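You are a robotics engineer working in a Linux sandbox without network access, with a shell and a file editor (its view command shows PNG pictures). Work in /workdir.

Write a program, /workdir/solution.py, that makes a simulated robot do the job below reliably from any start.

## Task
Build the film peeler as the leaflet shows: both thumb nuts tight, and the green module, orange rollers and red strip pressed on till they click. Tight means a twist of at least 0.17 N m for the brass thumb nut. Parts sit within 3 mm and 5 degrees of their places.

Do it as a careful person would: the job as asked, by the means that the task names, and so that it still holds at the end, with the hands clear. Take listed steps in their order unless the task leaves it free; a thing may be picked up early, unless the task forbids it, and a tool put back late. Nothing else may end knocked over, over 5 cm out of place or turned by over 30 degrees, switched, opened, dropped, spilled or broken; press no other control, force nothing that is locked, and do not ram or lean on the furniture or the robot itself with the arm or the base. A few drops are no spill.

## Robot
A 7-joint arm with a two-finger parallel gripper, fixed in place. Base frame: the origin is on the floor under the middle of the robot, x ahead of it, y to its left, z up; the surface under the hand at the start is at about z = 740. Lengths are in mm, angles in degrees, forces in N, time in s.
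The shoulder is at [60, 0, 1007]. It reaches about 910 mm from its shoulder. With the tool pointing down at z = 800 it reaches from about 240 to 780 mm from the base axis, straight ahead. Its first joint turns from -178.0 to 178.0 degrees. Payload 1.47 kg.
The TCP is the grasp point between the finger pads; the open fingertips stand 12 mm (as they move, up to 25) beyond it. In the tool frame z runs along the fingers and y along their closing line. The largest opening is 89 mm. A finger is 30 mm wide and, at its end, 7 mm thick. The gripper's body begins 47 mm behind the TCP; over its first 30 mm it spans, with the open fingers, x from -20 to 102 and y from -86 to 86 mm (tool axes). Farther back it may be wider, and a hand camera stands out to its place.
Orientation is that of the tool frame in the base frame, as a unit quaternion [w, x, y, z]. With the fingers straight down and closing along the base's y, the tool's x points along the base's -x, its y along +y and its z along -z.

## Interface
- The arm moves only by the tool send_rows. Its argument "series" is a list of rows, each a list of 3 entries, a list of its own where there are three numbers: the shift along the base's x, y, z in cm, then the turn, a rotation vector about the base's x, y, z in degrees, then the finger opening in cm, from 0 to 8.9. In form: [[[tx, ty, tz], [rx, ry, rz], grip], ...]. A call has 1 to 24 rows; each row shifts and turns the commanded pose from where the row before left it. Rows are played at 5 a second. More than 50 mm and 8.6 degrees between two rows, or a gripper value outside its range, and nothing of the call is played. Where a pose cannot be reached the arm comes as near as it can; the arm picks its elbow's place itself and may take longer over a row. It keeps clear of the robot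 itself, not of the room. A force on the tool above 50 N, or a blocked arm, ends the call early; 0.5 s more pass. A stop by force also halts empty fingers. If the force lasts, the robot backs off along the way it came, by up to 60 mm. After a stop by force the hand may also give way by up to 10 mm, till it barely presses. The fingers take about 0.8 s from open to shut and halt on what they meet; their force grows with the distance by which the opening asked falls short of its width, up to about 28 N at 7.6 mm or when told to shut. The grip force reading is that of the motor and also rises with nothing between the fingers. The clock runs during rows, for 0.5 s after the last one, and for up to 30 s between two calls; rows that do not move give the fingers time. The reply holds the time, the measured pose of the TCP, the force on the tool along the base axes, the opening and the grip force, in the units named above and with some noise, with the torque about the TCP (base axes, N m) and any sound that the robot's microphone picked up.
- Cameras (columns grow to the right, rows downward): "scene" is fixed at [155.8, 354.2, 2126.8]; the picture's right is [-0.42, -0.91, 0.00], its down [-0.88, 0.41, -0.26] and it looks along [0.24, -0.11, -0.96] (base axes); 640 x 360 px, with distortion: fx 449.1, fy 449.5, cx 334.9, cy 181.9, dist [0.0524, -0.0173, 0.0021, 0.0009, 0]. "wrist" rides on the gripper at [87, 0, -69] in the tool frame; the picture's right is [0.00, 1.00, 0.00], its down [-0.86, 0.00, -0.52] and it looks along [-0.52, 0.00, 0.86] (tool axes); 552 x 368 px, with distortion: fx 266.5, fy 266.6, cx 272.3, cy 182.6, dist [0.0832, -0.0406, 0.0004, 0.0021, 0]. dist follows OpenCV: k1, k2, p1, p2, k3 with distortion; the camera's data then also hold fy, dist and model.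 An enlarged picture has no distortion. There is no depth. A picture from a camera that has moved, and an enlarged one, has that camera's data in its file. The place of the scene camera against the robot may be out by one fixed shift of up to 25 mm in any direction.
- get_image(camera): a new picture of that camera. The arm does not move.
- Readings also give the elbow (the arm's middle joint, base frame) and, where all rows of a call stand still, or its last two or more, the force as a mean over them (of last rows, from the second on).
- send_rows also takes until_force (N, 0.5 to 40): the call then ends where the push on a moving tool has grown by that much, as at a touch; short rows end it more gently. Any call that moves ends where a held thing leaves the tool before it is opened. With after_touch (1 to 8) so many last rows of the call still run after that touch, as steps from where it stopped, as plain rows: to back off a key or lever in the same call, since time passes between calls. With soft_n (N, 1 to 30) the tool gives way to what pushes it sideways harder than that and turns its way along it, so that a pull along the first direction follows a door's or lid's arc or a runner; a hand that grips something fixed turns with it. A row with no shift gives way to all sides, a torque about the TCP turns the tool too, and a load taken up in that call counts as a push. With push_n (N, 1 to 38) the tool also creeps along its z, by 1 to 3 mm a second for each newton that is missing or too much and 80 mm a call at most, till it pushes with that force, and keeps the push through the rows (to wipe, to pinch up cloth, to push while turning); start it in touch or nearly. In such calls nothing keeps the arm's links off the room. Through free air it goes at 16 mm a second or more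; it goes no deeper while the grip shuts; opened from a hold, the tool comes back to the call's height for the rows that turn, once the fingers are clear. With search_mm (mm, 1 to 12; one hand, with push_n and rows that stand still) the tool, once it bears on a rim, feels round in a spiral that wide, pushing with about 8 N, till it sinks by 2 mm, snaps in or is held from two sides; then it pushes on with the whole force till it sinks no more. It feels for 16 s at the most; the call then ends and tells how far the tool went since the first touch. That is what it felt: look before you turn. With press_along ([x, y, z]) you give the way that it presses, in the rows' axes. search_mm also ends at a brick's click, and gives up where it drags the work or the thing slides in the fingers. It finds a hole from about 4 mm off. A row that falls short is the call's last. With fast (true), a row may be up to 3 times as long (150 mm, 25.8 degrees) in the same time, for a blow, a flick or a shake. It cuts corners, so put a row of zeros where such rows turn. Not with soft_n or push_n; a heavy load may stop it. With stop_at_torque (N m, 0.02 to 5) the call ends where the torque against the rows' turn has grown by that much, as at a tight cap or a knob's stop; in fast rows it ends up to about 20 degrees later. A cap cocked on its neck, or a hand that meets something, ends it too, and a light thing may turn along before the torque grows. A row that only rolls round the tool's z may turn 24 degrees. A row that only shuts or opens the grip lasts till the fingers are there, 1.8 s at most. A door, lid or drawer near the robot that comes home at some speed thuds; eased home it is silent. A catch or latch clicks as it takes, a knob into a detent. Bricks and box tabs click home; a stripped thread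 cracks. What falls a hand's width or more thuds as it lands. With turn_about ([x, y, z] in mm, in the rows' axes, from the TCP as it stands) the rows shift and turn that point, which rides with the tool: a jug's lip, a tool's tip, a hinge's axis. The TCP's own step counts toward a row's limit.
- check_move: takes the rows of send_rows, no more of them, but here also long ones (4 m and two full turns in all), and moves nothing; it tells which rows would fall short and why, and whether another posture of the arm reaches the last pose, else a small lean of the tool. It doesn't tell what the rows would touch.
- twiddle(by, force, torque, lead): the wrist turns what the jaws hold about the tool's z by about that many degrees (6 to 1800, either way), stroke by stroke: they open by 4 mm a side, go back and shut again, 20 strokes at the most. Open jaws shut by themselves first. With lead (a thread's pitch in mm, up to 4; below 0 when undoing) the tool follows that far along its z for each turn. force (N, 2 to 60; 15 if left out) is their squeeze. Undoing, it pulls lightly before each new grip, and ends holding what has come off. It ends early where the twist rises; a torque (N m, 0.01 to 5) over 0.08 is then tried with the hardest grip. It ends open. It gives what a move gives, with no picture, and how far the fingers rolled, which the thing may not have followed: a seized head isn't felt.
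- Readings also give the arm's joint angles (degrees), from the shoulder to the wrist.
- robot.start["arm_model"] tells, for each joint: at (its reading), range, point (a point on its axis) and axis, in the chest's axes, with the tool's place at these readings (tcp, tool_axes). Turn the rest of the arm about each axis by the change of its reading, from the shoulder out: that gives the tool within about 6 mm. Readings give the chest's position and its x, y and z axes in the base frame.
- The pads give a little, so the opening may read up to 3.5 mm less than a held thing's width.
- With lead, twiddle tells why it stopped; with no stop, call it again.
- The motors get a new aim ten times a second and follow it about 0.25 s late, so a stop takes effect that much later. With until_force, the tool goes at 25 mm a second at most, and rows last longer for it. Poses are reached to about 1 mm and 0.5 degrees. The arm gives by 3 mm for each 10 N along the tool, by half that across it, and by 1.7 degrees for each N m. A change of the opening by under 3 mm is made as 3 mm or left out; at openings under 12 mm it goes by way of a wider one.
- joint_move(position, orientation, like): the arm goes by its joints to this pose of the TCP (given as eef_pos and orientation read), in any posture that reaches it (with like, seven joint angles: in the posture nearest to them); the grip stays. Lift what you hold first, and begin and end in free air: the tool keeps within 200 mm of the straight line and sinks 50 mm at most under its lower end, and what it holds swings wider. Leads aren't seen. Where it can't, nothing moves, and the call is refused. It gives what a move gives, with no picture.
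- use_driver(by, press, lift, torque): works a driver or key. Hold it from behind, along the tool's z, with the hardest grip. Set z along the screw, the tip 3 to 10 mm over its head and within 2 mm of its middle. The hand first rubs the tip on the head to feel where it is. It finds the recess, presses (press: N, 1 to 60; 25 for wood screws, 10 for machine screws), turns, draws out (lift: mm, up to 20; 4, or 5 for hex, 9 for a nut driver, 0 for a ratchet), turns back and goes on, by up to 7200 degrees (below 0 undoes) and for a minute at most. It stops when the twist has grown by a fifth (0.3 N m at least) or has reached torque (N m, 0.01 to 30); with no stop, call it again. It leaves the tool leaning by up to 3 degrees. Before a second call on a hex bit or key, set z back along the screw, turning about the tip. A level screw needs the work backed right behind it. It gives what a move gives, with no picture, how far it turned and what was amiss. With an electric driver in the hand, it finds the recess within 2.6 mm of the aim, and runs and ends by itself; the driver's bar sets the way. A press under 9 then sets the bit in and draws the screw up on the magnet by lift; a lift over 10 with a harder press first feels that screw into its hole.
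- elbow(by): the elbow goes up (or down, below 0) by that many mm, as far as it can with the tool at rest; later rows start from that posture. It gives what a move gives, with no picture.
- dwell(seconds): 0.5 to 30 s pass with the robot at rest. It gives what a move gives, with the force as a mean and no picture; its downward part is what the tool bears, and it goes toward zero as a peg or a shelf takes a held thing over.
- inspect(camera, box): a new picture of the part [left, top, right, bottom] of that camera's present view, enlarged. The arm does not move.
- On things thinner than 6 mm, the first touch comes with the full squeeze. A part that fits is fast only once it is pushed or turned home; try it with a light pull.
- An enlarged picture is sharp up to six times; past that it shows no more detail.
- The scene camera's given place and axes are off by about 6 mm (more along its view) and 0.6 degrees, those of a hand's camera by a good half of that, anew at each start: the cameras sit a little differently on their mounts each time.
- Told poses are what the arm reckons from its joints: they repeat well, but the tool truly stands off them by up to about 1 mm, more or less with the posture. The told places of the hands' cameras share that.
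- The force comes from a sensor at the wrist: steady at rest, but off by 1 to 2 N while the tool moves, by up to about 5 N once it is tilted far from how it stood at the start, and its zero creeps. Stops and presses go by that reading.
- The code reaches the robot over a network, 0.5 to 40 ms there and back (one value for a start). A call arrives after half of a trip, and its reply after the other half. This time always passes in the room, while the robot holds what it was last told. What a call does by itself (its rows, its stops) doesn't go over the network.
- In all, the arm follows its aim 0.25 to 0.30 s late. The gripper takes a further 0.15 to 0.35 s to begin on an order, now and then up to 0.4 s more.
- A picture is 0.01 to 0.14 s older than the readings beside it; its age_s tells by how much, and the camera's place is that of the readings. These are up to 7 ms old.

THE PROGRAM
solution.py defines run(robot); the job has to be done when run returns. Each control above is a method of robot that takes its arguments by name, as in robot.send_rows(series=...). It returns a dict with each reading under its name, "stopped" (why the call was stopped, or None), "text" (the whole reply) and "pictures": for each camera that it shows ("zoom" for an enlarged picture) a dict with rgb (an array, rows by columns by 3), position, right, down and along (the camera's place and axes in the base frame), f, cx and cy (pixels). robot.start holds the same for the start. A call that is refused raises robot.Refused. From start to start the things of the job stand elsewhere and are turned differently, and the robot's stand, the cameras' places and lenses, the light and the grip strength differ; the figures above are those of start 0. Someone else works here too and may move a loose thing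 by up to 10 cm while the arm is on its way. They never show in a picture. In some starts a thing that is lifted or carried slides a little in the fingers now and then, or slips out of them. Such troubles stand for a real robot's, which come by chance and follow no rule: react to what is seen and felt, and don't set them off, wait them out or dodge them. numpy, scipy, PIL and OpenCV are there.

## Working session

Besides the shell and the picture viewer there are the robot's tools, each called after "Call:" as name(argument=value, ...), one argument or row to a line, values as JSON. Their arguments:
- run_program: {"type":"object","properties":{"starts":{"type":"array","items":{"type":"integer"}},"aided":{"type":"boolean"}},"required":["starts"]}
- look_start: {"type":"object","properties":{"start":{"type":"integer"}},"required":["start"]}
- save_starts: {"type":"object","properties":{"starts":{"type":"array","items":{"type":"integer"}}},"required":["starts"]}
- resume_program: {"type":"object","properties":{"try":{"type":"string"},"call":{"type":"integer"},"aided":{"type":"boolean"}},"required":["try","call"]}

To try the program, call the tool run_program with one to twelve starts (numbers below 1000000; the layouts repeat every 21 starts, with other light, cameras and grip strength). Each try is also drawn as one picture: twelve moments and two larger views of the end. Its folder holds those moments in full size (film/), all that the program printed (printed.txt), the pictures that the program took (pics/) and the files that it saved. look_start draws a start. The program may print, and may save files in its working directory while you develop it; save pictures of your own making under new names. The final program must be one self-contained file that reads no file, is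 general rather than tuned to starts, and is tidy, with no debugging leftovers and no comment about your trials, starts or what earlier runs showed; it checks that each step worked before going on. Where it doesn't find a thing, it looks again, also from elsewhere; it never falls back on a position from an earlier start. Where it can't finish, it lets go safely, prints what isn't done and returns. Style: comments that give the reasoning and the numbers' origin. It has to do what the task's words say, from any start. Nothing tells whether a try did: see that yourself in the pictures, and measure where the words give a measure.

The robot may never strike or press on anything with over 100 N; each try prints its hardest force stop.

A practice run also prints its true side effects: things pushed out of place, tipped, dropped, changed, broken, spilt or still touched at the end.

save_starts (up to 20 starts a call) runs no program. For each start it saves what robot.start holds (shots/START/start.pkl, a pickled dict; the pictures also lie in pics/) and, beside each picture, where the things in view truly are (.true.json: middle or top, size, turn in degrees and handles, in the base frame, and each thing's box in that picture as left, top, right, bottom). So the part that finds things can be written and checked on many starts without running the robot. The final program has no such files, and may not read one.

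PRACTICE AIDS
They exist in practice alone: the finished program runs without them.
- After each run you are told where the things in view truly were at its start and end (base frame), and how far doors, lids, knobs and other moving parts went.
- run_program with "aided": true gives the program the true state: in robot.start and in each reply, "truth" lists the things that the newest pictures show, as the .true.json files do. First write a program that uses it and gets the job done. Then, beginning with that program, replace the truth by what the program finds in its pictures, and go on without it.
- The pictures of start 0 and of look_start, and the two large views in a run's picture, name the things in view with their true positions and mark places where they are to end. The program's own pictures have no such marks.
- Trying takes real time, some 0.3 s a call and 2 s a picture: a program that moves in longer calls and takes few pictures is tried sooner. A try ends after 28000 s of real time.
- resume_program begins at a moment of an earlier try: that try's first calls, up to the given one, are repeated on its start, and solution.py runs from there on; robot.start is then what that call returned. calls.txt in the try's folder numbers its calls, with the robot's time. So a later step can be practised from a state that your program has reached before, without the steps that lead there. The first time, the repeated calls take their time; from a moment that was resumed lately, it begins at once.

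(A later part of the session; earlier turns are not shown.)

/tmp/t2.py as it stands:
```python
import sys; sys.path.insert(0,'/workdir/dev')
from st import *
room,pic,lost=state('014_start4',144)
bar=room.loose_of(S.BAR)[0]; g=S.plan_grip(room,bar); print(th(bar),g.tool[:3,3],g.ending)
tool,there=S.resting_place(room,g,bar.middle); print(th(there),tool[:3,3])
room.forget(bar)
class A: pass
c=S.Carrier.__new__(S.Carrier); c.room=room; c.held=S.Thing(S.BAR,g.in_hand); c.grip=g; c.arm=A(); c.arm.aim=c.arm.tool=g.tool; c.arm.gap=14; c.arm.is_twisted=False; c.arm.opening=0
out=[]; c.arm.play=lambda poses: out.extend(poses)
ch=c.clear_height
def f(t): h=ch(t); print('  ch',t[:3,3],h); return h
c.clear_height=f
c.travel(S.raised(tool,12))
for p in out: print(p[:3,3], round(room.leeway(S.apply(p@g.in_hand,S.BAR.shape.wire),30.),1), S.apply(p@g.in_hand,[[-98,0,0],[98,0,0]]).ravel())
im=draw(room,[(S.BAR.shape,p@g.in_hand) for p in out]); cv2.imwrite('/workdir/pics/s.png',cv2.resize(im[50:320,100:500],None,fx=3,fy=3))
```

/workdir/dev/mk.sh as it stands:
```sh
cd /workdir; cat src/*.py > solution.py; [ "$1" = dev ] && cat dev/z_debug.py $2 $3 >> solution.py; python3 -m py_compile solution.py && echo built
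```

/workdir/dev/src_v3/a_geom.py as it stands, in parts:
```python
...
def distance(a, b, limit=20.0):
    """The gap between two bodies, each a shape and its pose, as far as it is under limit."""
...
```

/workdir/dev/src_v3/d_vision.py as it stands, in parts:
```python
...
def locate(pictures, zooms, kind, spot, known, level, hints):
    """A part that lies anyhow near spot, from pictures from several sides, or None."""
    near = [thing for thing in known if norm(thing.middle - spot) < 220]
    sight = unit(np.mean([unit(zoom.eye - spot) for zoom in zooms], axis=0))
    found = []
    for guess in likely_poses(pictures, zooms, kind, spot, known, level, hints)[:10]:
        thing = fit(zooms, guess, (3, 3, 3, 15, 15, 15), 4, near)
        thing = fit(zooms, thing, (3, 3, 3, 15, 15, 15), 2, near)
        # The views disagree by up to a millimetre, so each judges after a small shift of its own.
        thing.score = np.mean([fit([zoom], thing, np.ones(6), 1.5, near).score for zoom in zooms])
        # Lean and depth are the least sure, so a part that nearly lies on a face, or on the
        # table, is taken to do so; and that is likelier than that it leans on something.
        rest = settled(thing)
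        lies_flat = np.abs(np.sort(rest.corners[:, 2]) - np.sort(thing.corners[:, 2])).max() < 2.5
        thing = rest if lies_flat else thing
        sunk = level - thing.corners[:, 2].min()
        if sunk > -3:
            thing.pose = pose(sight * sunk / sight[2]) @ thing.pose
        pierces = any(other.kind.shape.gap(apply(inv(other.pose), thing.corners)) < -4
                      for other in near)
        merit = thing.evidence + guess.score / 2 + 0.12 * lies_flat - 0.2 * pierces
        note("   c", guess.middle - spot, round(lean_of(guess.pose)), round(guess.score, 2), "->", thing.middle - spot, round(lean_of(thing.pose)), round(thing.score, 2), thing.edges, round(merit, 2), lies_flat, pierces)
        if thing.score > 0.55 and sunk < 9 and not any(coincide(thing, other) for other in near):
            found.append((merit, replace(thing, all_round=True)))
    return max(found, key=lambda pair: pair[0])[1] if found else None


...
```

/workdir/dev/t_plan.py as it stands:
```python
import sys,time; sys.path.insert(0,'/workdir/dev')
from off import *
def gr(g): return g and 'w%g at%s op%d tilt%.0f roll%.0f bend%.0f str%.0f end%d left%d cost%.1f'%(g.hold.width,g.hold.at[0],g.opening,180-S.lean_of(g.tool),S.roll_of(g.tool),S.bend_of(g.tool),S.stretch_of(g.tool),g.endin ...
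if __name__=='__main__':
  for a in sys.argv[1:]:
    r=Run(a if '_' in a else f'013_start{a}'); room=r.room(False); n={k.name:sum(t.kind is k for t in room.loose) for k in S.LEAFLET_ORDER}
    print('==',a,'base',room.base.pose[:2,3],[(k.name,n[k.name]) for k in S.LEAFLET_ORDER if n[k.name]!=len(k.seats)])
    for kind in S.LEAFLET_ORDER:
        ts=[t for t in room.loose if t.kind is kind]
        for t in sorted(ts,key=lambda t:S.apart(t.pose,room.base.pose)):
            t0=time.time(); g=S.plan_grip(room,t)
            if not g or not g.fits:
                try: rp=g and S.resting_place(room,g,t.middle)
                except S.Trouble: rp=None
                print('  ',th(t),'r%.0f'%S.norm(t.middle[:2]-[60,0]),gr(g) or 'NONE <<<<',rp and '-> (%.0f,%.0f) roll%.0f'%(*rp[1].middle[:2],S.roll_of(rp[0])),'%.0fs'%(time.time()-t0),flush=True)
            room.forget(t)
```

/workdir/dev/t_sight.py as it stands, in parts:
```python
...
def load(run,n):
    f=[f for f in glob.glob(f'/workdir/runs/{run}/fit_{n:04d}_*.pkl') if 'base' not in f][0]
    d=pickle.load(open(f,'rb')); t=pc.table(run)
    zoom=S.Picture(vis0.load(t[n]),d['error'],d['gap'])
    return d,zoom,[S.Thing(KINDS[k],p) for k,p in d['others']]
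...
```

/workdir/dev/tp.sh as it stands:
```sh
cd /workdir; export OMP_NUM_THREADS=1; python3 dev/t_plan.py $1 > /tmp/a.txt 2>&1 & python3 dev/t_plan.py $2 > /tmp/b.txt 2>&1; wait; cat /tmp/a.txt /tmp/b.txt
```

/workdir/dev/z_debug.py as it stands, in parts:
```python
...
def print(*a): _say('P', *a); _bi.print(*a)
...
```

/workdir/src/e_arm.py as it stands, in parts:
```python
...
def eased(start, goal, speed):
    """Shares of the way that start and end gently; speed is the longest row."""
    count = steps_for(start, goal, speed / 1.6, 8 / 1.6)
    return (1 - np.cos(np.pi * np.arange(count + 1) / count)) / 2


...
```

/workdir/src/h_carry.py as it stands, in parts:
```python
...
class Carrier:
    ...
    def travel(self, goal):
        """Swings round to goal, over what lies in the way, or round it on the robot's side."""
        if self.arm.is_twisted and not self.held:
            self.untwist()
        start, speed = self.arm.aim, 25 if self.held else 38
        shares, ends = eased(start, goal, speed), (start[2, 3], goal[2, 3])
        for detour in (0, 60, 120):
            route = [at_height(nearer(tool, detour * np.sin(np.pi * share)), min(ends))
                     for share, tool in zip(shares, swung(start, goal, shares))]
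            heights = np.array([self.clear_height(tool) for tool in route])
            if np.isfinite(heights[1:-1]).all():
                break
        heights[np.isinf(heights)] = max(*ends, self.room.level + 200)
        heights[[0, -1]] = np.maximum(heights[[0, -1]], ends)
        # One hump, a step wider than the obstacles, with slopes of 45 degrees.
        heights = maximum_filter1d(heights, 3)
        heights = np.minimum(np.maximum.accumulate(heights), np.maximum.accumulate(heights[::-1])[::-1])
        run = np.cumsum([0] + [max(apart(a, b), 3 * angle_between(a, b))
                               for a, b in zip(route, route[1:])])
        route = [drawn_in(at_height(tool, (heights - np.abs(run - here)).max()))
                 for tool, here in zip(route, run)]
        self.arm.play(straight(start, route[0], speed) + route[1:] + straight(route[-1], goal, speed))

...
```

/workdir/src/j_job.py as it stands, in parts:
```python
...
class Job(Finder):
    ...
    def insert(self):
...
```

```bash
cd /workdir; python3 - <<'E'
def sub(f,a,b,n=1):
    s=open('src/'+f).read(); assert s.count(a)==n,(f,a,s.count(a)); open('src/'+f,'w').write(s.replace(a,b))
sub('h_carry.py','''        shares, ends = eased(start, goal, speed), (start[2, 3], goal[2, 3])
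''','''        shares, ends, courses = eased(start, goal, speed), (start[2, 3], goal[2, 3]), []
''')
sub('h_carry.py','''            if np.isfinite(heights[1:-1]).all():
                break
''','''            climb = heights[1:-1].max(initial=0) - max(ends)
            courses.insert(0, (climb + detour / 2, route, heights))
            if climb < 60:
                break
        _, route, heights = min(courses, key=lambda course: course[0])
''')
E
python3 /tmp/t2.py | tail -16; rm -f runs/013_start*/loose.pkl.bak; time sh dev/tp.sh "0 1 2 3 4 5" "6 7 8 9 10 11"
```

```text
  ch [608.9 374.6 767.7] 787.8631818099295
[734.6 480.8 777.1] 30.0 [872.  468.2 749.6 676.9 486.1 749.6]
[734.6 480.8 795.7] 30.0 [872.  468.2 768.2 676.9 486.1 768.2]
[734.6 480.8 805. ] 30.0 [872.  468.2 777.6 676.9 486.1 777.6]
[729.  476.4 812.2] 30.0 [866.3 462.1 784.7 671.3 482.4 784.7]
[712.7 463.6 832.9] 30.0 [849.4 444.6 805.4 655.3 471.6 805.4]
[687.9 444.2 832.9] 11.0 [823.4 417.7 805.4 631.  455.3 805.4]
[659.3 421.8 832.9] 13.8 [792.5 385.8 805.4 603.3 436.9 805.4]
[633.2 401.1 832.9] 30.0 [763.2 354.5 805.4 578.7 420.6 805.4]
[615.2 386.1 809.5] 30.0 [740.9 328.9 782.  562.5 410.1 782. ]
[606.8 378.  795.7] 30.0 [727.4 310.9 768.2 556.2 406.2 768.2]
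[605.3 375.  787.9] 30.0 [720.9 299.6 760.4 556.8 406.7 760.4]
[606.8 374.5 787.9] 30.0 [718.1 292.8 760.4 560.  408.8 760.4]
[608.3 374.5 787.9] 30.0 [716.7 289.1 760.4 562.8 410.4 760.4]
[608.9 374.6 787.9] 30.0 [716.2 287.9 760.4 563.8 411.  760.4]
[608.9 374.6 779.9] 30.0 [716.2 287.9 752.4 563.8 411.  752.4]
== 0 base [546.7 220.7] []
   green (415,304,739 y131 l0 s0.94) r468 w49.6 at0 op60 tilt0 roll1 bend31 str398 end0 left0 cost0.8 -> (400,311) roll69 0s
   servo(720,230,739 y-70 l0 s0.86) r699 w17.9 at0 op28 tilt10 roll1 bend40 str572 end10 left0 cost1.8 -> (700,221) roll0 0s
   servo(712,-43,739 y73 l0 s0.76) r654 w17.9 at0 op28 tilt0 roll-13 bend54 str584 end0 left0 cost1.0 -> (700,-19) roll-69 0s
   clamp (629,497,739 y106 l0 s0.98) r755 w13.6 at0.0 op24 tilt30 roll65 bend56 str637 end30 left0 cost6.6 -> (580,431) roll-35 0s
   thumb (684,345,739 y100 l0 s1.00) r713 w24.4 at0 op34 tilt0 roll-4 bend65 str631 end0 left0 cost0.9 -> (640,341) roll0 0s
   thumb (725,461,739 y100 l0 s0.99) r809 w24.4 at0 op34 tilt30 roll6 bend26 str622 end30 left0 cost4.1 -> (610,371) roll35 0s
== 1 base [545.4 220.9] []
   frame(683,522,739 y-178 l0 s0.94) r812 w43.3 at28.0 op53 tilt30 roll-39 bend39 str628 end30 left0 cost6.8 -> (550,461) roll37 0s
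   servo(784,-61,739 y-129 l0 s0.84) r726 w31.1 at0 op41 tilt10 roll-123 bend57 str623 end-10 left0 cost3.9 -> (730,-49) roll-69 0s
   servo(510,-165,739 y168 l0 s0.83) r480 w17.9 at0 op28 tilt10 roll96 bend31 str399 end-10 left0 cost3.6 -> (520,-109) roll34 1s
   thumb (593,616,739 y49 l0 s0.99) r815 w24.4 at0 op34 tilt30 roll0 bend28 str627 end30 left0 cost4.0 -> (490,521) roll35 0s
== 2 base [547.7 220.4] []
   servo(789,-34,740 y128 l0 s0.88) r730 w17.9 at0 op28 tilt10 roll41 bend54 str621 end10 left0 cost2.5 -> (730,-20) roll35 0s
   clamp (707,496,740 y89 l0 s1.00) r815 w13.6 at0.0 op33 tilt40 roll32 bend24 str622 end40 left0 cost9.5 -> (520,490) roll-70 0s
   thumb (589,590,740 y51 l0 s0.99) r792 w24.4 at0 op34 tilt20 roll2 bend44 str636 end20 left0 cost3.2 -> (490,520) roll0 0s
   orange(613,-186,740 y80 l0 s0.84) r584 w13.9 at0 op24 tilt20 roll82 bend51 str527 end-20 left0 cost5.0 -> (610,-140) roll34 4s
== 3 base [598.1 168.2] []
   servo(787,-124,742 y3 l0 s0.76) r738 w31.1 at0 op41 tilt10 roll13 bend52 str624 end10 left0 cost2.0 -> (730,-72) roll0 0s
   clamp (658,456,742 y92 l0 s1.00) r752 w13.6 at0.0 op24 tilt20 roll54 bend54 str634 end20 left0 cost5.4 -> (610,378) roll0 0s
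   thumb (703,491,742 y173 l0 s0.99) r809 w24.4 at0 op34 tilt30 roll1 bend26 str621 end30 left0 cost4.0 -> (610,378) roll35 0s
   thumb (708,550,742 y38 l0 s1.00) r850 w24.4 at0 op34 tilt40 roll-2 bend18 str635 end40 left0 cost5.2 -> (550,468) roll70 0s
== 4 base [597.5 169.6] []
   clamp (773,468,740 y155 l0 s0.98) r853 w13.6 at28.0 op33 tilt60 roll-40 bend23 str632 end60 left0 cost13.1 -> (640,350) roll-73 0s
   thumb (623,575,740 y129 l0 s0.95) r805 w24.4 at0 op34 tilt30 roll-7 bend26 str618 end30 left0 cost4.1 -> (520,500) roll35 0s
   pinch (777,-188,740 y95 l0 s0.90) r741 w25.8 at0 op36 tilt10 roll-10 bend54 str630 end10 left0 cost2.4 -> (700,-160) roll0 0s
   orange(770,-80,740 y95 l0 s0.88) r714 w20.8 at0 op31 tilt0 roll-4 bend66 str632 end0 left0 cost1.1 -> (730,-70) roll0 0s
   orange(887,-86,740 y121 l0 s0.93) r831 w20.8 at0 op31 tilt50 roll38 bend24 str631 end50 left0 cost8.1 -> (730,-100) roll-71 0s
== 5 base [547.6 171.2] []
   servo(641,-148,741 y-159 l0 s0.83) r600 w31.1 at0 op41 tilt0 roll35 bend46 str529 end0 left0 cost1.4 -> (670,-159) roll99 0s
   thumb (657,380,741 y141 l0 s0.96) r707 w24.4 at0 op34 tilt0 roll4 bend65 str631 end0 left0 cost0.9 -> (640,351) roll0 0s
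   thumb (765,432,741 y95 l0 s0.94) r827 w24.4 at0 op34 tilt30 roll-12 bend33 str637 end30 left0 cost4.9 -> (640,351) roll35 0s
== 6 base [547.3 270.5] []
   green (676,370,740 y44 l0 s0.94) r719 w24.3 at0 op34 tilt0 roll13 bend68 str637 end0 left0 cost1.0 -> (580,421) roll-101 0s
   clamp (591,659,740 y89 l0 s0.85) r846 w13.6 at0.0 op24 tilt60 roll38 bend22 str635 end60 left0 cost9.1 -> (460,541) roll71 0s
   pinch (536,-117,740 y101 l0 s0.87) r490 w15 at0 op25 tilt10 roll83 bend37 str422 end-10 left0 cost4.1 -> (550,-89) roll34 3s
   orange(759,-109,740 y104 l0 s0.89) r707 w13.9 at0 op24 tilt0 roll23 bend67 str632 end0 left0 cost2.0 -> (730,-89) roll-35 1s
== 7 base [546.6 170. ] []
   thumb (701,390,739 y95 l0 s0.97) r751 w24.4 at0 op34 tilt10 roll4 bend56 str636 end10 left0 cost2.0 -> (640,350) roll0 0s
   thumb (726,454,739 y129 l0 s1.00) r806 w24.4 at0 op34 tilt30 roll5 bend26 str619 end30 left0 cost4.1 -> (640,350) roll35 0s
== 8 base [547.  169.7] []
   clamp (536,554,740 y145 l0 s0.84) r731 w13.6 at0.0 op33 tilt10 roll-64 bend63 str638 end10 left0 cost7.1 -> (520,500) roll0 0s
   thumb (700,500,740 y174 l0 s1.00) r812 w24.4 at0 op34 tilt30 roll1 bend27 str624 end30 left0 cost4.0 -> (610,380) roll35 0s
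   pinch (680,389,740 y48 l0 s0.80) r732 w25.8 at0 op36 tilt10 roll1 bend51 str620 end10 left0 cost2.2 -> (640,350) roll0 0s
   orange(523,-223,740 y164 l0 s0.90) r513 w13.9 at0 op24 tilt10 roll113 bend30 str417 end-10 left0 cost4.6 -> (520,-190) roll34 3s
== 9 base [596.  219.8] []
   frame(596,496,739 y105 l0 s0.91) r731 w43.3 at0.0 op53 tilt10 roll62 bend63 str639 end10 left0 cost3.2 -> (550,460) roll0 1s
   servo(533,-63,739 y82 l0 s0.87) r477 w17.9 at0 op28 tilt0 roll-1 bend32 str407 end0 left0 cost0.8 -> (520,-20) roll35 0s
   clamp (704,430,739 y92 l0 s0.93) r774 w13.6 at0.0 op24 tilt40 roll58 bend46 str630 end40 left0 cost7.5 -> (610,400) roll-70 0s
   thumb (707,568,739 y42 l0 s1.00) r862 w24.4 at0 op34 tilt50 roll16 bend8 str634 end50 left0 cost7.4 -> (580,430) roll-71 0s
   orange(792,56,739 y9 l0 s0.90) r734 w20.8 at0 op31 tilt10 roll5 bend51 str623 end10 left0 cost2.3 -> (730,70) roll0 0s
   orange(569,-174,739 y35 l0 s0.92) r538 w13.9 at0 op24 tilt20 roll68 bend53 str507 end-20 left0 cost4.8 -> (580,-140) roll34 3s
== 10 base [ 547.1 -130. ] []
   servo(598,-464,739 y137 l0 s0.75) r710 w31.1 at0 op41 tilt0 roll-2 bend66 str634 end0 left0 cost0.9 -> (580,-430) roll35 0s
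   pinch (710,-504,739 y18 l0 s0.84) r823 w15 at0 op25 tilt30 roll-4 bend31 str633 end30 left0 cost4.7 -> (580,-430) roll35 0s
   orange(656,-421,739 y115 l0 s0.87) r730 w20.8 at0 op31 tilt10 roll0 bend50 str618 end10 left0 cost2.2 -> (610,-370) roll0 0s
== 11 base [546.8 -29.7] []
   frame(782,345,740 y-173 l0 s0.95) r800 w43.3 at0.0 op53 tilt30 roll-19 bend28 str618 end30 left0 cost5.1 -> (670,300) roll-70 0s
   servo(476,-214,740 y78 l0 s0.80) r468 w17.9 at0 op28 tilt0 roll15 bend32 str397 end0 left0 cost1.1 -> (490,-180) roll-35 0s
   servo(566,-424,740 y-14 l0 s0.82) r660 w17.9 at0 op28 tilt20 roll116 bend40 str550 end-20 left0 cost4.8 -> (580,-390) roll99 1s
   orange(838,-285,740 y167 l0 s0.88) r829 w13.9 at0 op24 tilt30 roll7 bend34 str640 end30 left0 cost5.7 -> (700,-210) roll35 0s
real	0m17.745s
user	0m29.065s
sys	0m0.213s
```

```bash
cd /workdir; sh dev/mk.sh dev; head -20 dev/mock.py | cut -c1-200; (timeout 500 python3 dev/mock.py 0 1 0.1 2>&1 | tail -8) 
```

```text
built
"crude kinematic mock for logic smoke tests: mock.py GYMSTART seed pslip"
import sys,os,pickle,time; sys.path.insert(0,'/workdir/dev')
import numpy as np,cv2,types
os.makedirs(f'/tmp/mock{sys.argv[2]}',exist_ok=True); os.chdir(f'/tmp/mock{sys.argv[2]}'); os.system('rm -f *')
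S=types.ModuleType('S'); sys.modules['S']=S; exec(compile(open('/workdir/solution.py').read(),'/workdir/solution.py','exec'),S.__dict__)
R=S.Rotation; K={k.name:k for k in S.LEAFLET_ORDER}; rng=np.random.default_rng(int(sys.argv[2])); PS=float(sys.argv[3])
run=f'/workdir/runs/013_start{sys.argv[1]}'; base=S.Thing(S.BASE,pickle.load(open(run+'/room.pkl','rb'))['base']); level=base.pose[2,3]-16
things=[S.Thing(K[k],p) for k,p,_ in pickle.load(open(run+'/loose.pkl','rb'))]
COL={'pale':(205,205,195),'black':(25,25,27),'blue':(50,75,150),'green':(30,110,50),'red':(160,40,35),'orange':(200,105,40),'brass':(190,160,60),'steel':(200,200,190),None:(170,170,163)}
class Rob:
    class Refused(Exception): pass
    def __init__(s):
        s.T=S.pose((453,54,1006),S.attitude(180)); s.gap=89.; s.held=None; s.t=0; s.turned=0; s.start=s.rep(); s.start['pictures']={'wrist':s.render(None)}
    def rep(s,stop=None,text=''):
        x,y,z,w=R.from_matrix(s.T[:3,:3]).as_quat()
        return {'eef_pos':np.round(s.T[:3,3],1).tolist(),'orientation':[w,x,y,z],'finger_gap':s.gap,'force':[0,0,0],'joint angles':[0,0,60*(rng.random()<.02),0,0,50,0],'stopped':stop,'text':text,'time
    def render(s,box):
        C=s.T@S.MOUNT; f,cx,cy=266.5,275.5,183.5
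        if box: k=552/(box[2]-box[0]); f*=k; cx=(cx-box[0]+.5)*k-.5; cy=(cy-box[1]+.5)*k-.5
        im=np.zeros((368,552,3),np.uint8); im[:]=(120,124,140); faces=[]; Ci=S.inv(C)
Setback: the green module could not be taken.
Setback: the green module could not be taken.
Setback: the green module could not be taken.
Setback: the green module could not be taken.
Setback: the green module could not be taken.
Setback: the green module could not be taken.
Stopped: the green module could not be taken. Not done: green module, frame, servo, clamp bar, thumb nut, pinch roller, orange roller, red strip.
placed 0 of 18
```

```bash
cd /workdir; head -c 3000 /tmp/mock1/log.txt | tail -c 1500; echo; grep -n 'approach\|choose' /tmp/mock1/log.txt | head -8 | cut -c1-220; grep -A14 -m1 '^choose' /tmp/mock1/log.txt | cut -c1-200
```

```text
mage
 #21 inspect
  fit base [-0.35 -0.18 -1.15  0.13 -0.24  0.01] score 0.78 n460 l0
  fit base [-0.  0. -0. -0. -0.  0.] score 0.78 n460 l0
FEEL_PLATE (array([546.59, 220.65, 755.23,   0.08,  -0.07, -89.76]),)
 #22 send14 t17  [584.3, 282.8, 859.5] F [0, 0, 0] g 0.0 j [0, 0, 0, 0, 0, 50, 0]  ['']
 #23 send3 t18  [584.3, 282.8, 784.5] F [0, 0, 0] g 0.0 j [0, 0, 0, 0, 0, 50, 0]  ['']
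 #24 send16 t19 {'until_force': 3} [584.3, 282.8, 780.2] F [0, 0, 0] g 0.0 j [0, 0, 0, 0, 0, 50, 0] STOP touch ['']
 #25 send8 t19 {'until_force': 5} [584.3, 282.8, 780.2] F [0, 0, 0] g 0.0 j [0, 0, 0, 0, 0, 50, 0] STOP touch ['']
 #26 send3 t20  [584.2, 282.8, 859.5] F [0, 0, 0] g 0.0 j [0, 0, 0, 0, 0, 50, 0]  ['']
feel_plate -> 755.2003587009461 cpu0
calibrate -> (array([ 0.02,  0.48, -0.48,  0.09, -0.  ,  0.  ]), array([546.59, 220.65, 755.2 ,   0.08,  -0.07, -89.76]), np.float64(0.1)) cpu1
 #27 send10 t22  [584.2, 282.8, 1041.2] F [0, 0, 0] g 89.0 j [0, 0, 0, 0, 0, 50, 0]  ['']
 #28 send9 t24  [689.8, 315.5, 1044.4] F [0, 0, 0] g 89.0 j [0, 0, 0, 0, 0, 50, 0]  ['']
 #29 get_image
 #30 send8 t25  [657.5, 530.7, 1043.3] F [0, 0, 0] g 89.0 j [0, 0, 0, 0, 0, 50, 0]  ['']
 #31 get_image
 #32 send8 t27  [460.4, 473.8, 1057.8] F [0, 0, 0] g 89.0 j [0, 0, 0, 0, 0, 50, 0]  ['']
 #33 get_image
 #34 send10 t29  [445.2, 193.2, 1057.8] F [0, 0, 0] g 89.0 j [0, 0, 0, 0, 0, 50, 0]  ['']
 #35 get_image
 #36 send10 t31  [439.6, -68.5, 1057.8] F [0, 0, 0] g 89.0 j [0, 0, 0, 0, 0, 50, 0]  ['']
 #37 get_image
 #
58:choose -> module(414,304,739 y132 l0 s0.77) FETCH w49.6 at0 op60 tilt0 roll1 end0 left0 cost0.9 cpu0
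65:approach -> AGAIN lost=module(416,305,739 y131 l0 s0.71) cpu1
91:choose -> module(415,304,739 y131 l0 s0.78) FETCH w49.6 at0 op60 tilt0 roll1 end0 left0 cost0.8 cpu0
96:approach -> ok cpu1
130:choose -> module(355,359,739 y131 l0 s0.72) FETCH w49.6 at0 op60 tilt0 roll-9 end0 left0 cost1.0 cpu0
135:approach -> ok cpu1
169:choose -> module(295,352,739 y131 l0 s0.66) FETCH w49.6 at0 op60 tilt0 roll-15 end0 left0 cost1.1 cpu0
174:approach -> ok cpu1
choose -> module(414,304,739 y132 l0 s0.77) FETCH w49.6 at0 op60 tilt0 roll1 end0 left0 cost0.9 cpu0
 #42 send19 t38  [418.1, 308.4, 863.8] F [0, 0, 0] g 60.0 j [0, 0, 0, 0, 0, 50, 0]  ['']
 #43 get_image
 #44 inspect
  fit green module [0.47 0.39 0.   0.   0.   0.13] score 0.53 n182 l0
  fit green module [-0.47 -0.38  0.    0.    0.   -0.07] score 0.46 n182 l0
  fit green module [ 0.11 -2.62  0.   -0.    0.   -0.02] score 0.51 n67 l180
approach -> AGAIN lost=module(416,305,739 y131 l0 s0.71) cpu1
SEARCH module(416,305,739 y131 l0 s0.71)
 #45 send3 t38  [418.1, 308.4, 910.0] F [0, 0, 0] g 60.0 j [0, 0, 0, 0, 0, 50, 0]  ['']
 #46 send17 t42  [498.3, 258.4, 980.8] F [0, 0, 0] g 89.0 j [0, 0, 0, 0, 0, 50, 0]  ['']
 #47 get_image
LOOK_ROUND [414.13 304.43 749.2 ]
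 #48 send9 t44  [439.9, 290.0, 873.6] F [0, 0, 0] g 89.0 j [0, 0, 0, 0, 0, 50, 0]  ['']
 #49 get_image
```

```bash
cd /workdir; sed -n 91,135p /tmp/mock1/log.txt | grep -v 'get_image\|inspect' | cut -c1-170; sed -n 38,75p dev/mock.py | cut -c1-260
```

```text
choose -> module(415,304,739 y131 l0 s0.78) FETCH w49.6 at0 op60 tilt0 roll1 end0 left0 cost0.8 cpu0
 #57 send16 t53  [419.5, 308.4, 863.8] F [0, 0, 0] g 60.0 j [0, 0, 0, 0, 0, 50, 0]  ['']
  fit green module [-0.03 -0.71  0.   -0.    0.    0.22] score 0.53 n182 l0
approach -> ok cpu1
TAKE module(416,305,739 y132 l0 s0.53) FETCH w49.6 at0 op60 tilt0 roll1 end0 left0 cost0.8
 #60 send3 t54  [415.6, 304.9, 793.8] F [0, 0, 0] g 60.0 j [0, 0, 0, 0, 0, 50, 0]  ['']
 #61 send8 t56 {'until_force': 3} [415.6, 304.9, 763.8] F [0, 0, 0] g 60.0 j [0, 0, 0, 0, 0, 50, 0]  ['']
N MOVED module(355,359,739 y131 l0 s1.00)
 #62 send2 t56  [415.6, 304.9, 763.8] F [0, 0, 0] g 0.0 j [0, 0, 0, 0, 0, 50, 0]  ['']
 #63 send2 t56  [415.6, 304.9, 763.8] F [0, 0, 0] g 60.0 j [0, 0, 0, 0, 0, 50, 0]  ['']
 #64 send4 t57  [415.6, 304.9, 808.8] F [0, 0, 0] g 60.0 j [0, 0, 0, 0, 0, 50, 0]  ['']
P Setback: the fingers shut to 0.0 mm at the green module.
SEARCH module(416,305,739 y132 l0 s0.53)
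 #65 send6 t58  [415.6, 304.9, 910.0] F [0, 0, 0] g 60.0 j [0, 0, 0, 0, 0, 50, 0]  ['']
 #66 send17 t62  [497.7, 258.6, 980.8] F [0, 0, 0] g 89.0 j [0, 0, 0, 0, 0, 50, 0]  ['']
LOOK_ROUND [353.42 359.46 749.2 ]
 #68 send10 t64  [381.3, 349.7, 873.6] F [0, 0, 0] g 89.0 j [0, 0, 0, 0, 0, 50, 0]  ['']
 #71 send16 t67  [372.1, 382.3, 873.6] F [0, 0, 0] g 89.0 j [0, 0, 0, 0, 0, 50, 0]  ['']
 #74 send17 t70  [338.3, 384.8, 873.6] F [0, 0, 0] g 89.0 j [0, 0, 0, 0, 0, 50, 0]  ['']
N    c [ 1.69 -0.81 -0.23] 0 1.81 -> [ 1.42 -0.9   0.  ] 0 0.72 554 4.58 True False
N    c [ 1.2  -0.7  -2.66] 166 1.63 -> [2.27 0.62 1.06] 167 0.58 282 3.93 False False
N    c [ 1.01 -1.35 -2.81] 162 1.58 -> [2.35 0.46 0.91] 167 0.62 273 3.94 False False
N    c [ 2.48 -1.17  0.58] 3 1.58 -> [ 1.86 -1.33  0.  ] 0 0.48 555 4.24 True False
N    c [2.56 0.83 5.15] 152 1.53 -> [ 1.49 -0.59  1.44] 153 0.53 258 3.8 False False
N    c [ 3.08 -0.22  6.02] 145 1.48 -> [ 1.49 -0.59  1.45] 153 0.53 258 3.77 False False
N    c [ 0.98 -0.86 -0.11] 156 1.47 -> [ 1.18 -0.74  1.51] 157 0.57 209 3.71 False False
N    c [ 1.66 -0.43  5.26] 180 1.45 -> [ 1.6  -0.53  6.  ] 180 0.62 227 3.91 True False
N    c [ 0.35 -1.28  3.84] 33 1.36 -> [ 0.92 -0.78  4.91] 38 0.36 535 3.87 False False
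N    c [-0.76 -2.54  2.73] 81 1.35 -> [-0.58 -2.35  3.02] 80 0.36 382 3.71 False False
look_round -> module(355,359,739 y131 l0 s0.72) cpu5
choose -> module(355,359,739 y131 l0 s0.72) FETCH w49.6 at0 op60 tilt0 roll-9 end0 left0 cost1.0 cpu0
 #77 send18 t74  [359.3, 362.5, 863.7] F [0, 0, 0] g 60.0 j [0, 0, 0, 0, 0, 50, 0]  ['']
  fit green module [-0.01 -0.97  0.    0.   -0.    0.16] score 0.54 n182 l0
approach -> ok cpu1
        for q in t.kind.seats:
            if S.norm(p[:2,3]-q[:2])<2 and S.lean_of(p)<5: return base.pose[2,3]+q[2]+5.3*(t.kind is S.NUT)
    def drop(s,t,tumble):
        z=s.seat(t)
        if z: t.pose[2,3]=min(z,t.pose[2,3]); return
        if tumble:
            m=t.middle
            if abs(S.apply(S.inv(base.pose),m)[0])<180: m[0]=base.pose[0,3]-125
            t.pose=S.pose(m,R.random(random_state=int(rng.integers(1e6))).as_matrix())
        t.pose=S.settled(t).pose; t.pose[2,3]+=level-t.corners[:,2].min()
    def send_rows(s,series,**o):
        assert 1<=len(series)<=24
        for sh,ro,g in series: assert S.norm(sh)<=5 and S.norm(ro)<=8.6
        for sh,ro,g in series:
            s.t+=.2; s.T=S.pose(s.T[:3,3]+10*np.array(sh),S.spin(ro)@s.T[:3,:3])
            if S.stretch_of(s.T)>649.5: print('REACH',S.stretch_of(s.T))
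            if s.held:
                t=s.held[0]; t.pose=s.T@s.held[1]
                if g>0: s.held=None; s.drop(t,0); s.gap=g*10
                elif S.norm(sh)>1.5 and rng.random()<PS: s.held=None; s.drop(t,1); s.gap=0.; S.note('SLIP',S._th(t)); return s.rep('stopped: the held thing left the tool')
                else:
                    z=s.seat(t); under=z-t.pose[2,3] if z else level-t.corners[:,2].min()
                    if under>0 and 'until_force' in o and sh[2]<0:
                        s.T[2,3]+=under; t.pose=s.T@s.held[1]; return s.rep('touch','heard: snap' if z and t.kind.clicks and o['until_force']>10 else '')
            elif g==0 and s.gap>0:
                G=S._job[0].grip; t=G and min(things,key=lambda t:S.norm(t.middle-G.thing.middle)); s.gap=0.
                if t and rng.random()<PS*3: t.pose=S.pose((-60,rng.uniform(-60,60),0))@t.pose; S.note('MOVED',S._th(t))
                elif t and S.norm(t.middle-G.thing.middle)<4: t.pose=G.tool@G.in_hand; s.held=(t,S.inv(s.T)@t.pose); s.gap=G.hold.width-1; s.last=t; s.turned=0
            else:
                s.gap=g*10
                if g==0 and 'until_force' in o and s.T[2,3]<level+41: s.T[2,3]=level+41; return s.rep('touch')
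            for shape,place in [(S.hand_shape(round(s.gap)),s.T)]:
                for t in [base]+things:
                    if S.norm(t.middle-s.T[:3,3])<200 and not(s.held and t is s.held[0]) and g>0 and S.distance((shape,place),t.body,1)<-1.5: S.note('COLLIDE',S._th(t))
        return s.rep()
S.run(Rob()); print('placed',sum(Rob.seat(None,t) is not None for t in things),'of',len(things))
```

```bash
cd /workdir; export OMP_NUM_THREADS=1; (timeout 560 python3 dev/mock.py 1 2 0.015 2>&1 | tail -8) & (timeout 560 python3 dev/mock.py 7 3 0.0 2>&1 | tail -8); wait; grep -c COLLIDE /tmp/mock[23]/log.txt
```

```text
Stopped: the base is nowhere to be seen. Not done: green module, frame, servo, clamp bar, thumb nut, pinch roller, orange roller, red strip.
placed 0 of 18
Stopped: no clamp bar that can be gripped is to be seen. Not done: clamp bar, thumb nut, pinch roller, orange roller, red strip.
placed 6 of 18
/tmp/mock2/log.txt:0
/tmp/mock3/log.txt:0
```

```bash
cd /workdir; export OMP_NUM_THREADS=1; (timeout 560 python3 dev/mock.py 0 2 0.0 2>&1 | tail -4) & (timeout 560 python3 dev/mock.py 2 3 0.01 2>&1 | tail -8); wait; grep -c COLLIDE /tmp/mock[23]/log.txt; grep -h Traceback /tmp/mock[23]/log.txt
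```

```text
Setback: the arm was stopped: the held thing left the tool.
The film peeler is built.
placed 18 of 18
Setback: the fingers shut to 0.0 mm at the clamp bar.
Setback: the fingers shut to 0.0 mm at the clamp bar.
Stopped: the fingers shut to 0.0 mm at the clamp bar. Not done: clamp bar, thumb nut, pinch roller, orange roller, red strip.
placed 6 of 18
/tmp/mock2/log.txt:0
/tmp/mock3/log.txt:4
```

```bash
cd /workdir; grep -B6 -m2 'fingers shut' /tmp/mock2/log.txt | cut -c1-170; grep -m3 'choose.*bar' /tmp/mock2/log.txt; python3 -c "
import pickle; print([(k,p[:3,3].round()) for k,p,_ in pickle.load(open('runs/013_start0/loose.pkl','rb')) if 'bar' in k])"; grep -B3 -A2 COLLIDE /tmp/mock3/log.txt | cut -c1-170 | head -40
```

```text
TAKE bar(628,500,746 y-74 l0 s0.65) FETCH w13.6 at0 op24 tilt30 roll65 end30 left0 cost5.5
 #283 send3 t320  [631.8, 485.6, 803.1] F [0, 0, 0] g 24.0 j [0, 0, 0, 0, 0, 50, 0]  ['']
 #284 send8 t322 {'until_force': 3} [627.7, 500.0, 777.1] F [0, 0, 0] g 24.0 j [0, 0, 0, 0, 0, 50, 0]  ['']
 #285 send2 t322  [627.7, 500.0, 777.1] F [0, 0, 0] g 0.0 j [0, 0, 0, 0, 0, 50, 0]  ['']
 #286 send2 t322  [627.7, 500.0, 777.1] F [0, 0, 0] g 24.0 j [0, 0, 0, 0, 0, 50, 0]  ['']
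 #287 send4 t323  [633.9, 478.3, 816.1] F [0, 0, 0] g 24.0 j [0, 0, 0, 0, 0, 50, 0]  ['']
P Setback: the fingers shut to 0.0 mm at the clamp bar.
--
TAKE bar(628,500,746 y-74 l0 s0.68) FETCH w13.6 at0 op24 tilt30 roll65 end30 left0 cost5.5
 #303 send3 t336  [632.0, 485.4, 803.4] F [0, 0, 0] g 24.0 j [0, 0, 0, 0, 0, 50, 0]  ['']
 #304 send8 t337 {'until_force': 3} [627.8, 499.8, 777.4] F [0, 0, 0] g 24.0 j [0, 0, 0, 0, 0, 50, 0]  ['']
 #305 send2 t338  [627.8, 499.8, 777.4] F [0, 0, 0] g 0.0 j [0, 0, 0, 0, 0, 50, 0]  ['']
 #306 send2 t338  [627.8, 499.8, 777.4] F [0, 0, 0] g 24.0 j [0, 0, 0, 0, 0, 50, 0]  ['']
 #307 send4 t339  [634.0, 478.2, 816.4] F [0, 0, 0] g 24.0 j [0, 0, 0, 0, 0, 50, 0]  ['']
P Setback: the fingers shut to 0.0 mm at the clamp bar.
choose -> bar(630,497,739 y106 l0 s0.78) FETCH w13.6 at0 op24 tilt30 roll65 end30 left0 cost6.6 cpu0
choose -> bar(627,498,746 y-74 l0 s0.83) FETCH w13.6 at0 op24 tilt30 roll65 end30 left0 cost6.6 cpu0
choose -> bar(627,499,746 y-74 l0 s0.85) FETCH w13.6 at0 op24 tilt30 roll65 end30 left0 cost6.6 cpu0
[('clamp bar', array([629., 497., 739.]))]
 #211 send24 t208 {'until_force': 3} [510.7, 220.3, 806.3] F [0, 0, 0] g 12.6 j [0, 0, 0, 0, 0, 50, 0] STOP touch ['']
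N    at 3.83
N    home 3.83
N COLLIDE servo(521,202,756 y-90 l0 s1.00)
N COLLIDE servo(520,239,756 y-90 l0 s1.00)
N COLLIDE servo(521,202,756 y-90 l0 s1.00)
N COLLIDE servo(520,239,756 y-90 l0 s1.00)
 #212 send2 t209  [510.7, 220.3, 806.3] F [0, 0, 0] g 20.0 j [0, 0, 0, 0, 0, 50, 0]  ['']
 #213 send4 t210  [510.4, 220.3, 851.3] F [0, 0, 0] g 20.0 j [0, 0, 0, 0, 0, 50, 0]  ['']
```

```bash
cd /workdir; python3 - <<'E'
def sub(f,a,b,n=1):
    s=open('src/'+f).read(); assert s.count(a)==n,(f,a,s.count(a)); open('src/'+f,'w').write(s.replace(a,b))
sub('d_vision.py','''        # Lean and depth are the least sure, so a part that nearly lies on a face, or on the
        # table, is taken to do so; and that is likelier than that it leans on something.
''','''        # Lean and depth are the least sure, so a part that nearly lies on a face, or on the
        # table, is taken to do so; and that is likelier than that it leans on something.
        # Nor can it float.
''')
sub('d_vision.py','''        if sunk > -3:
''','''        if sunk > -3 or sunk > -9 and all(distance(thing.body, other.body) > 3 for other in near):
''')
E
sh dev/mk.sh dev
cp -r src dev/src_v4
```

```text
built
```

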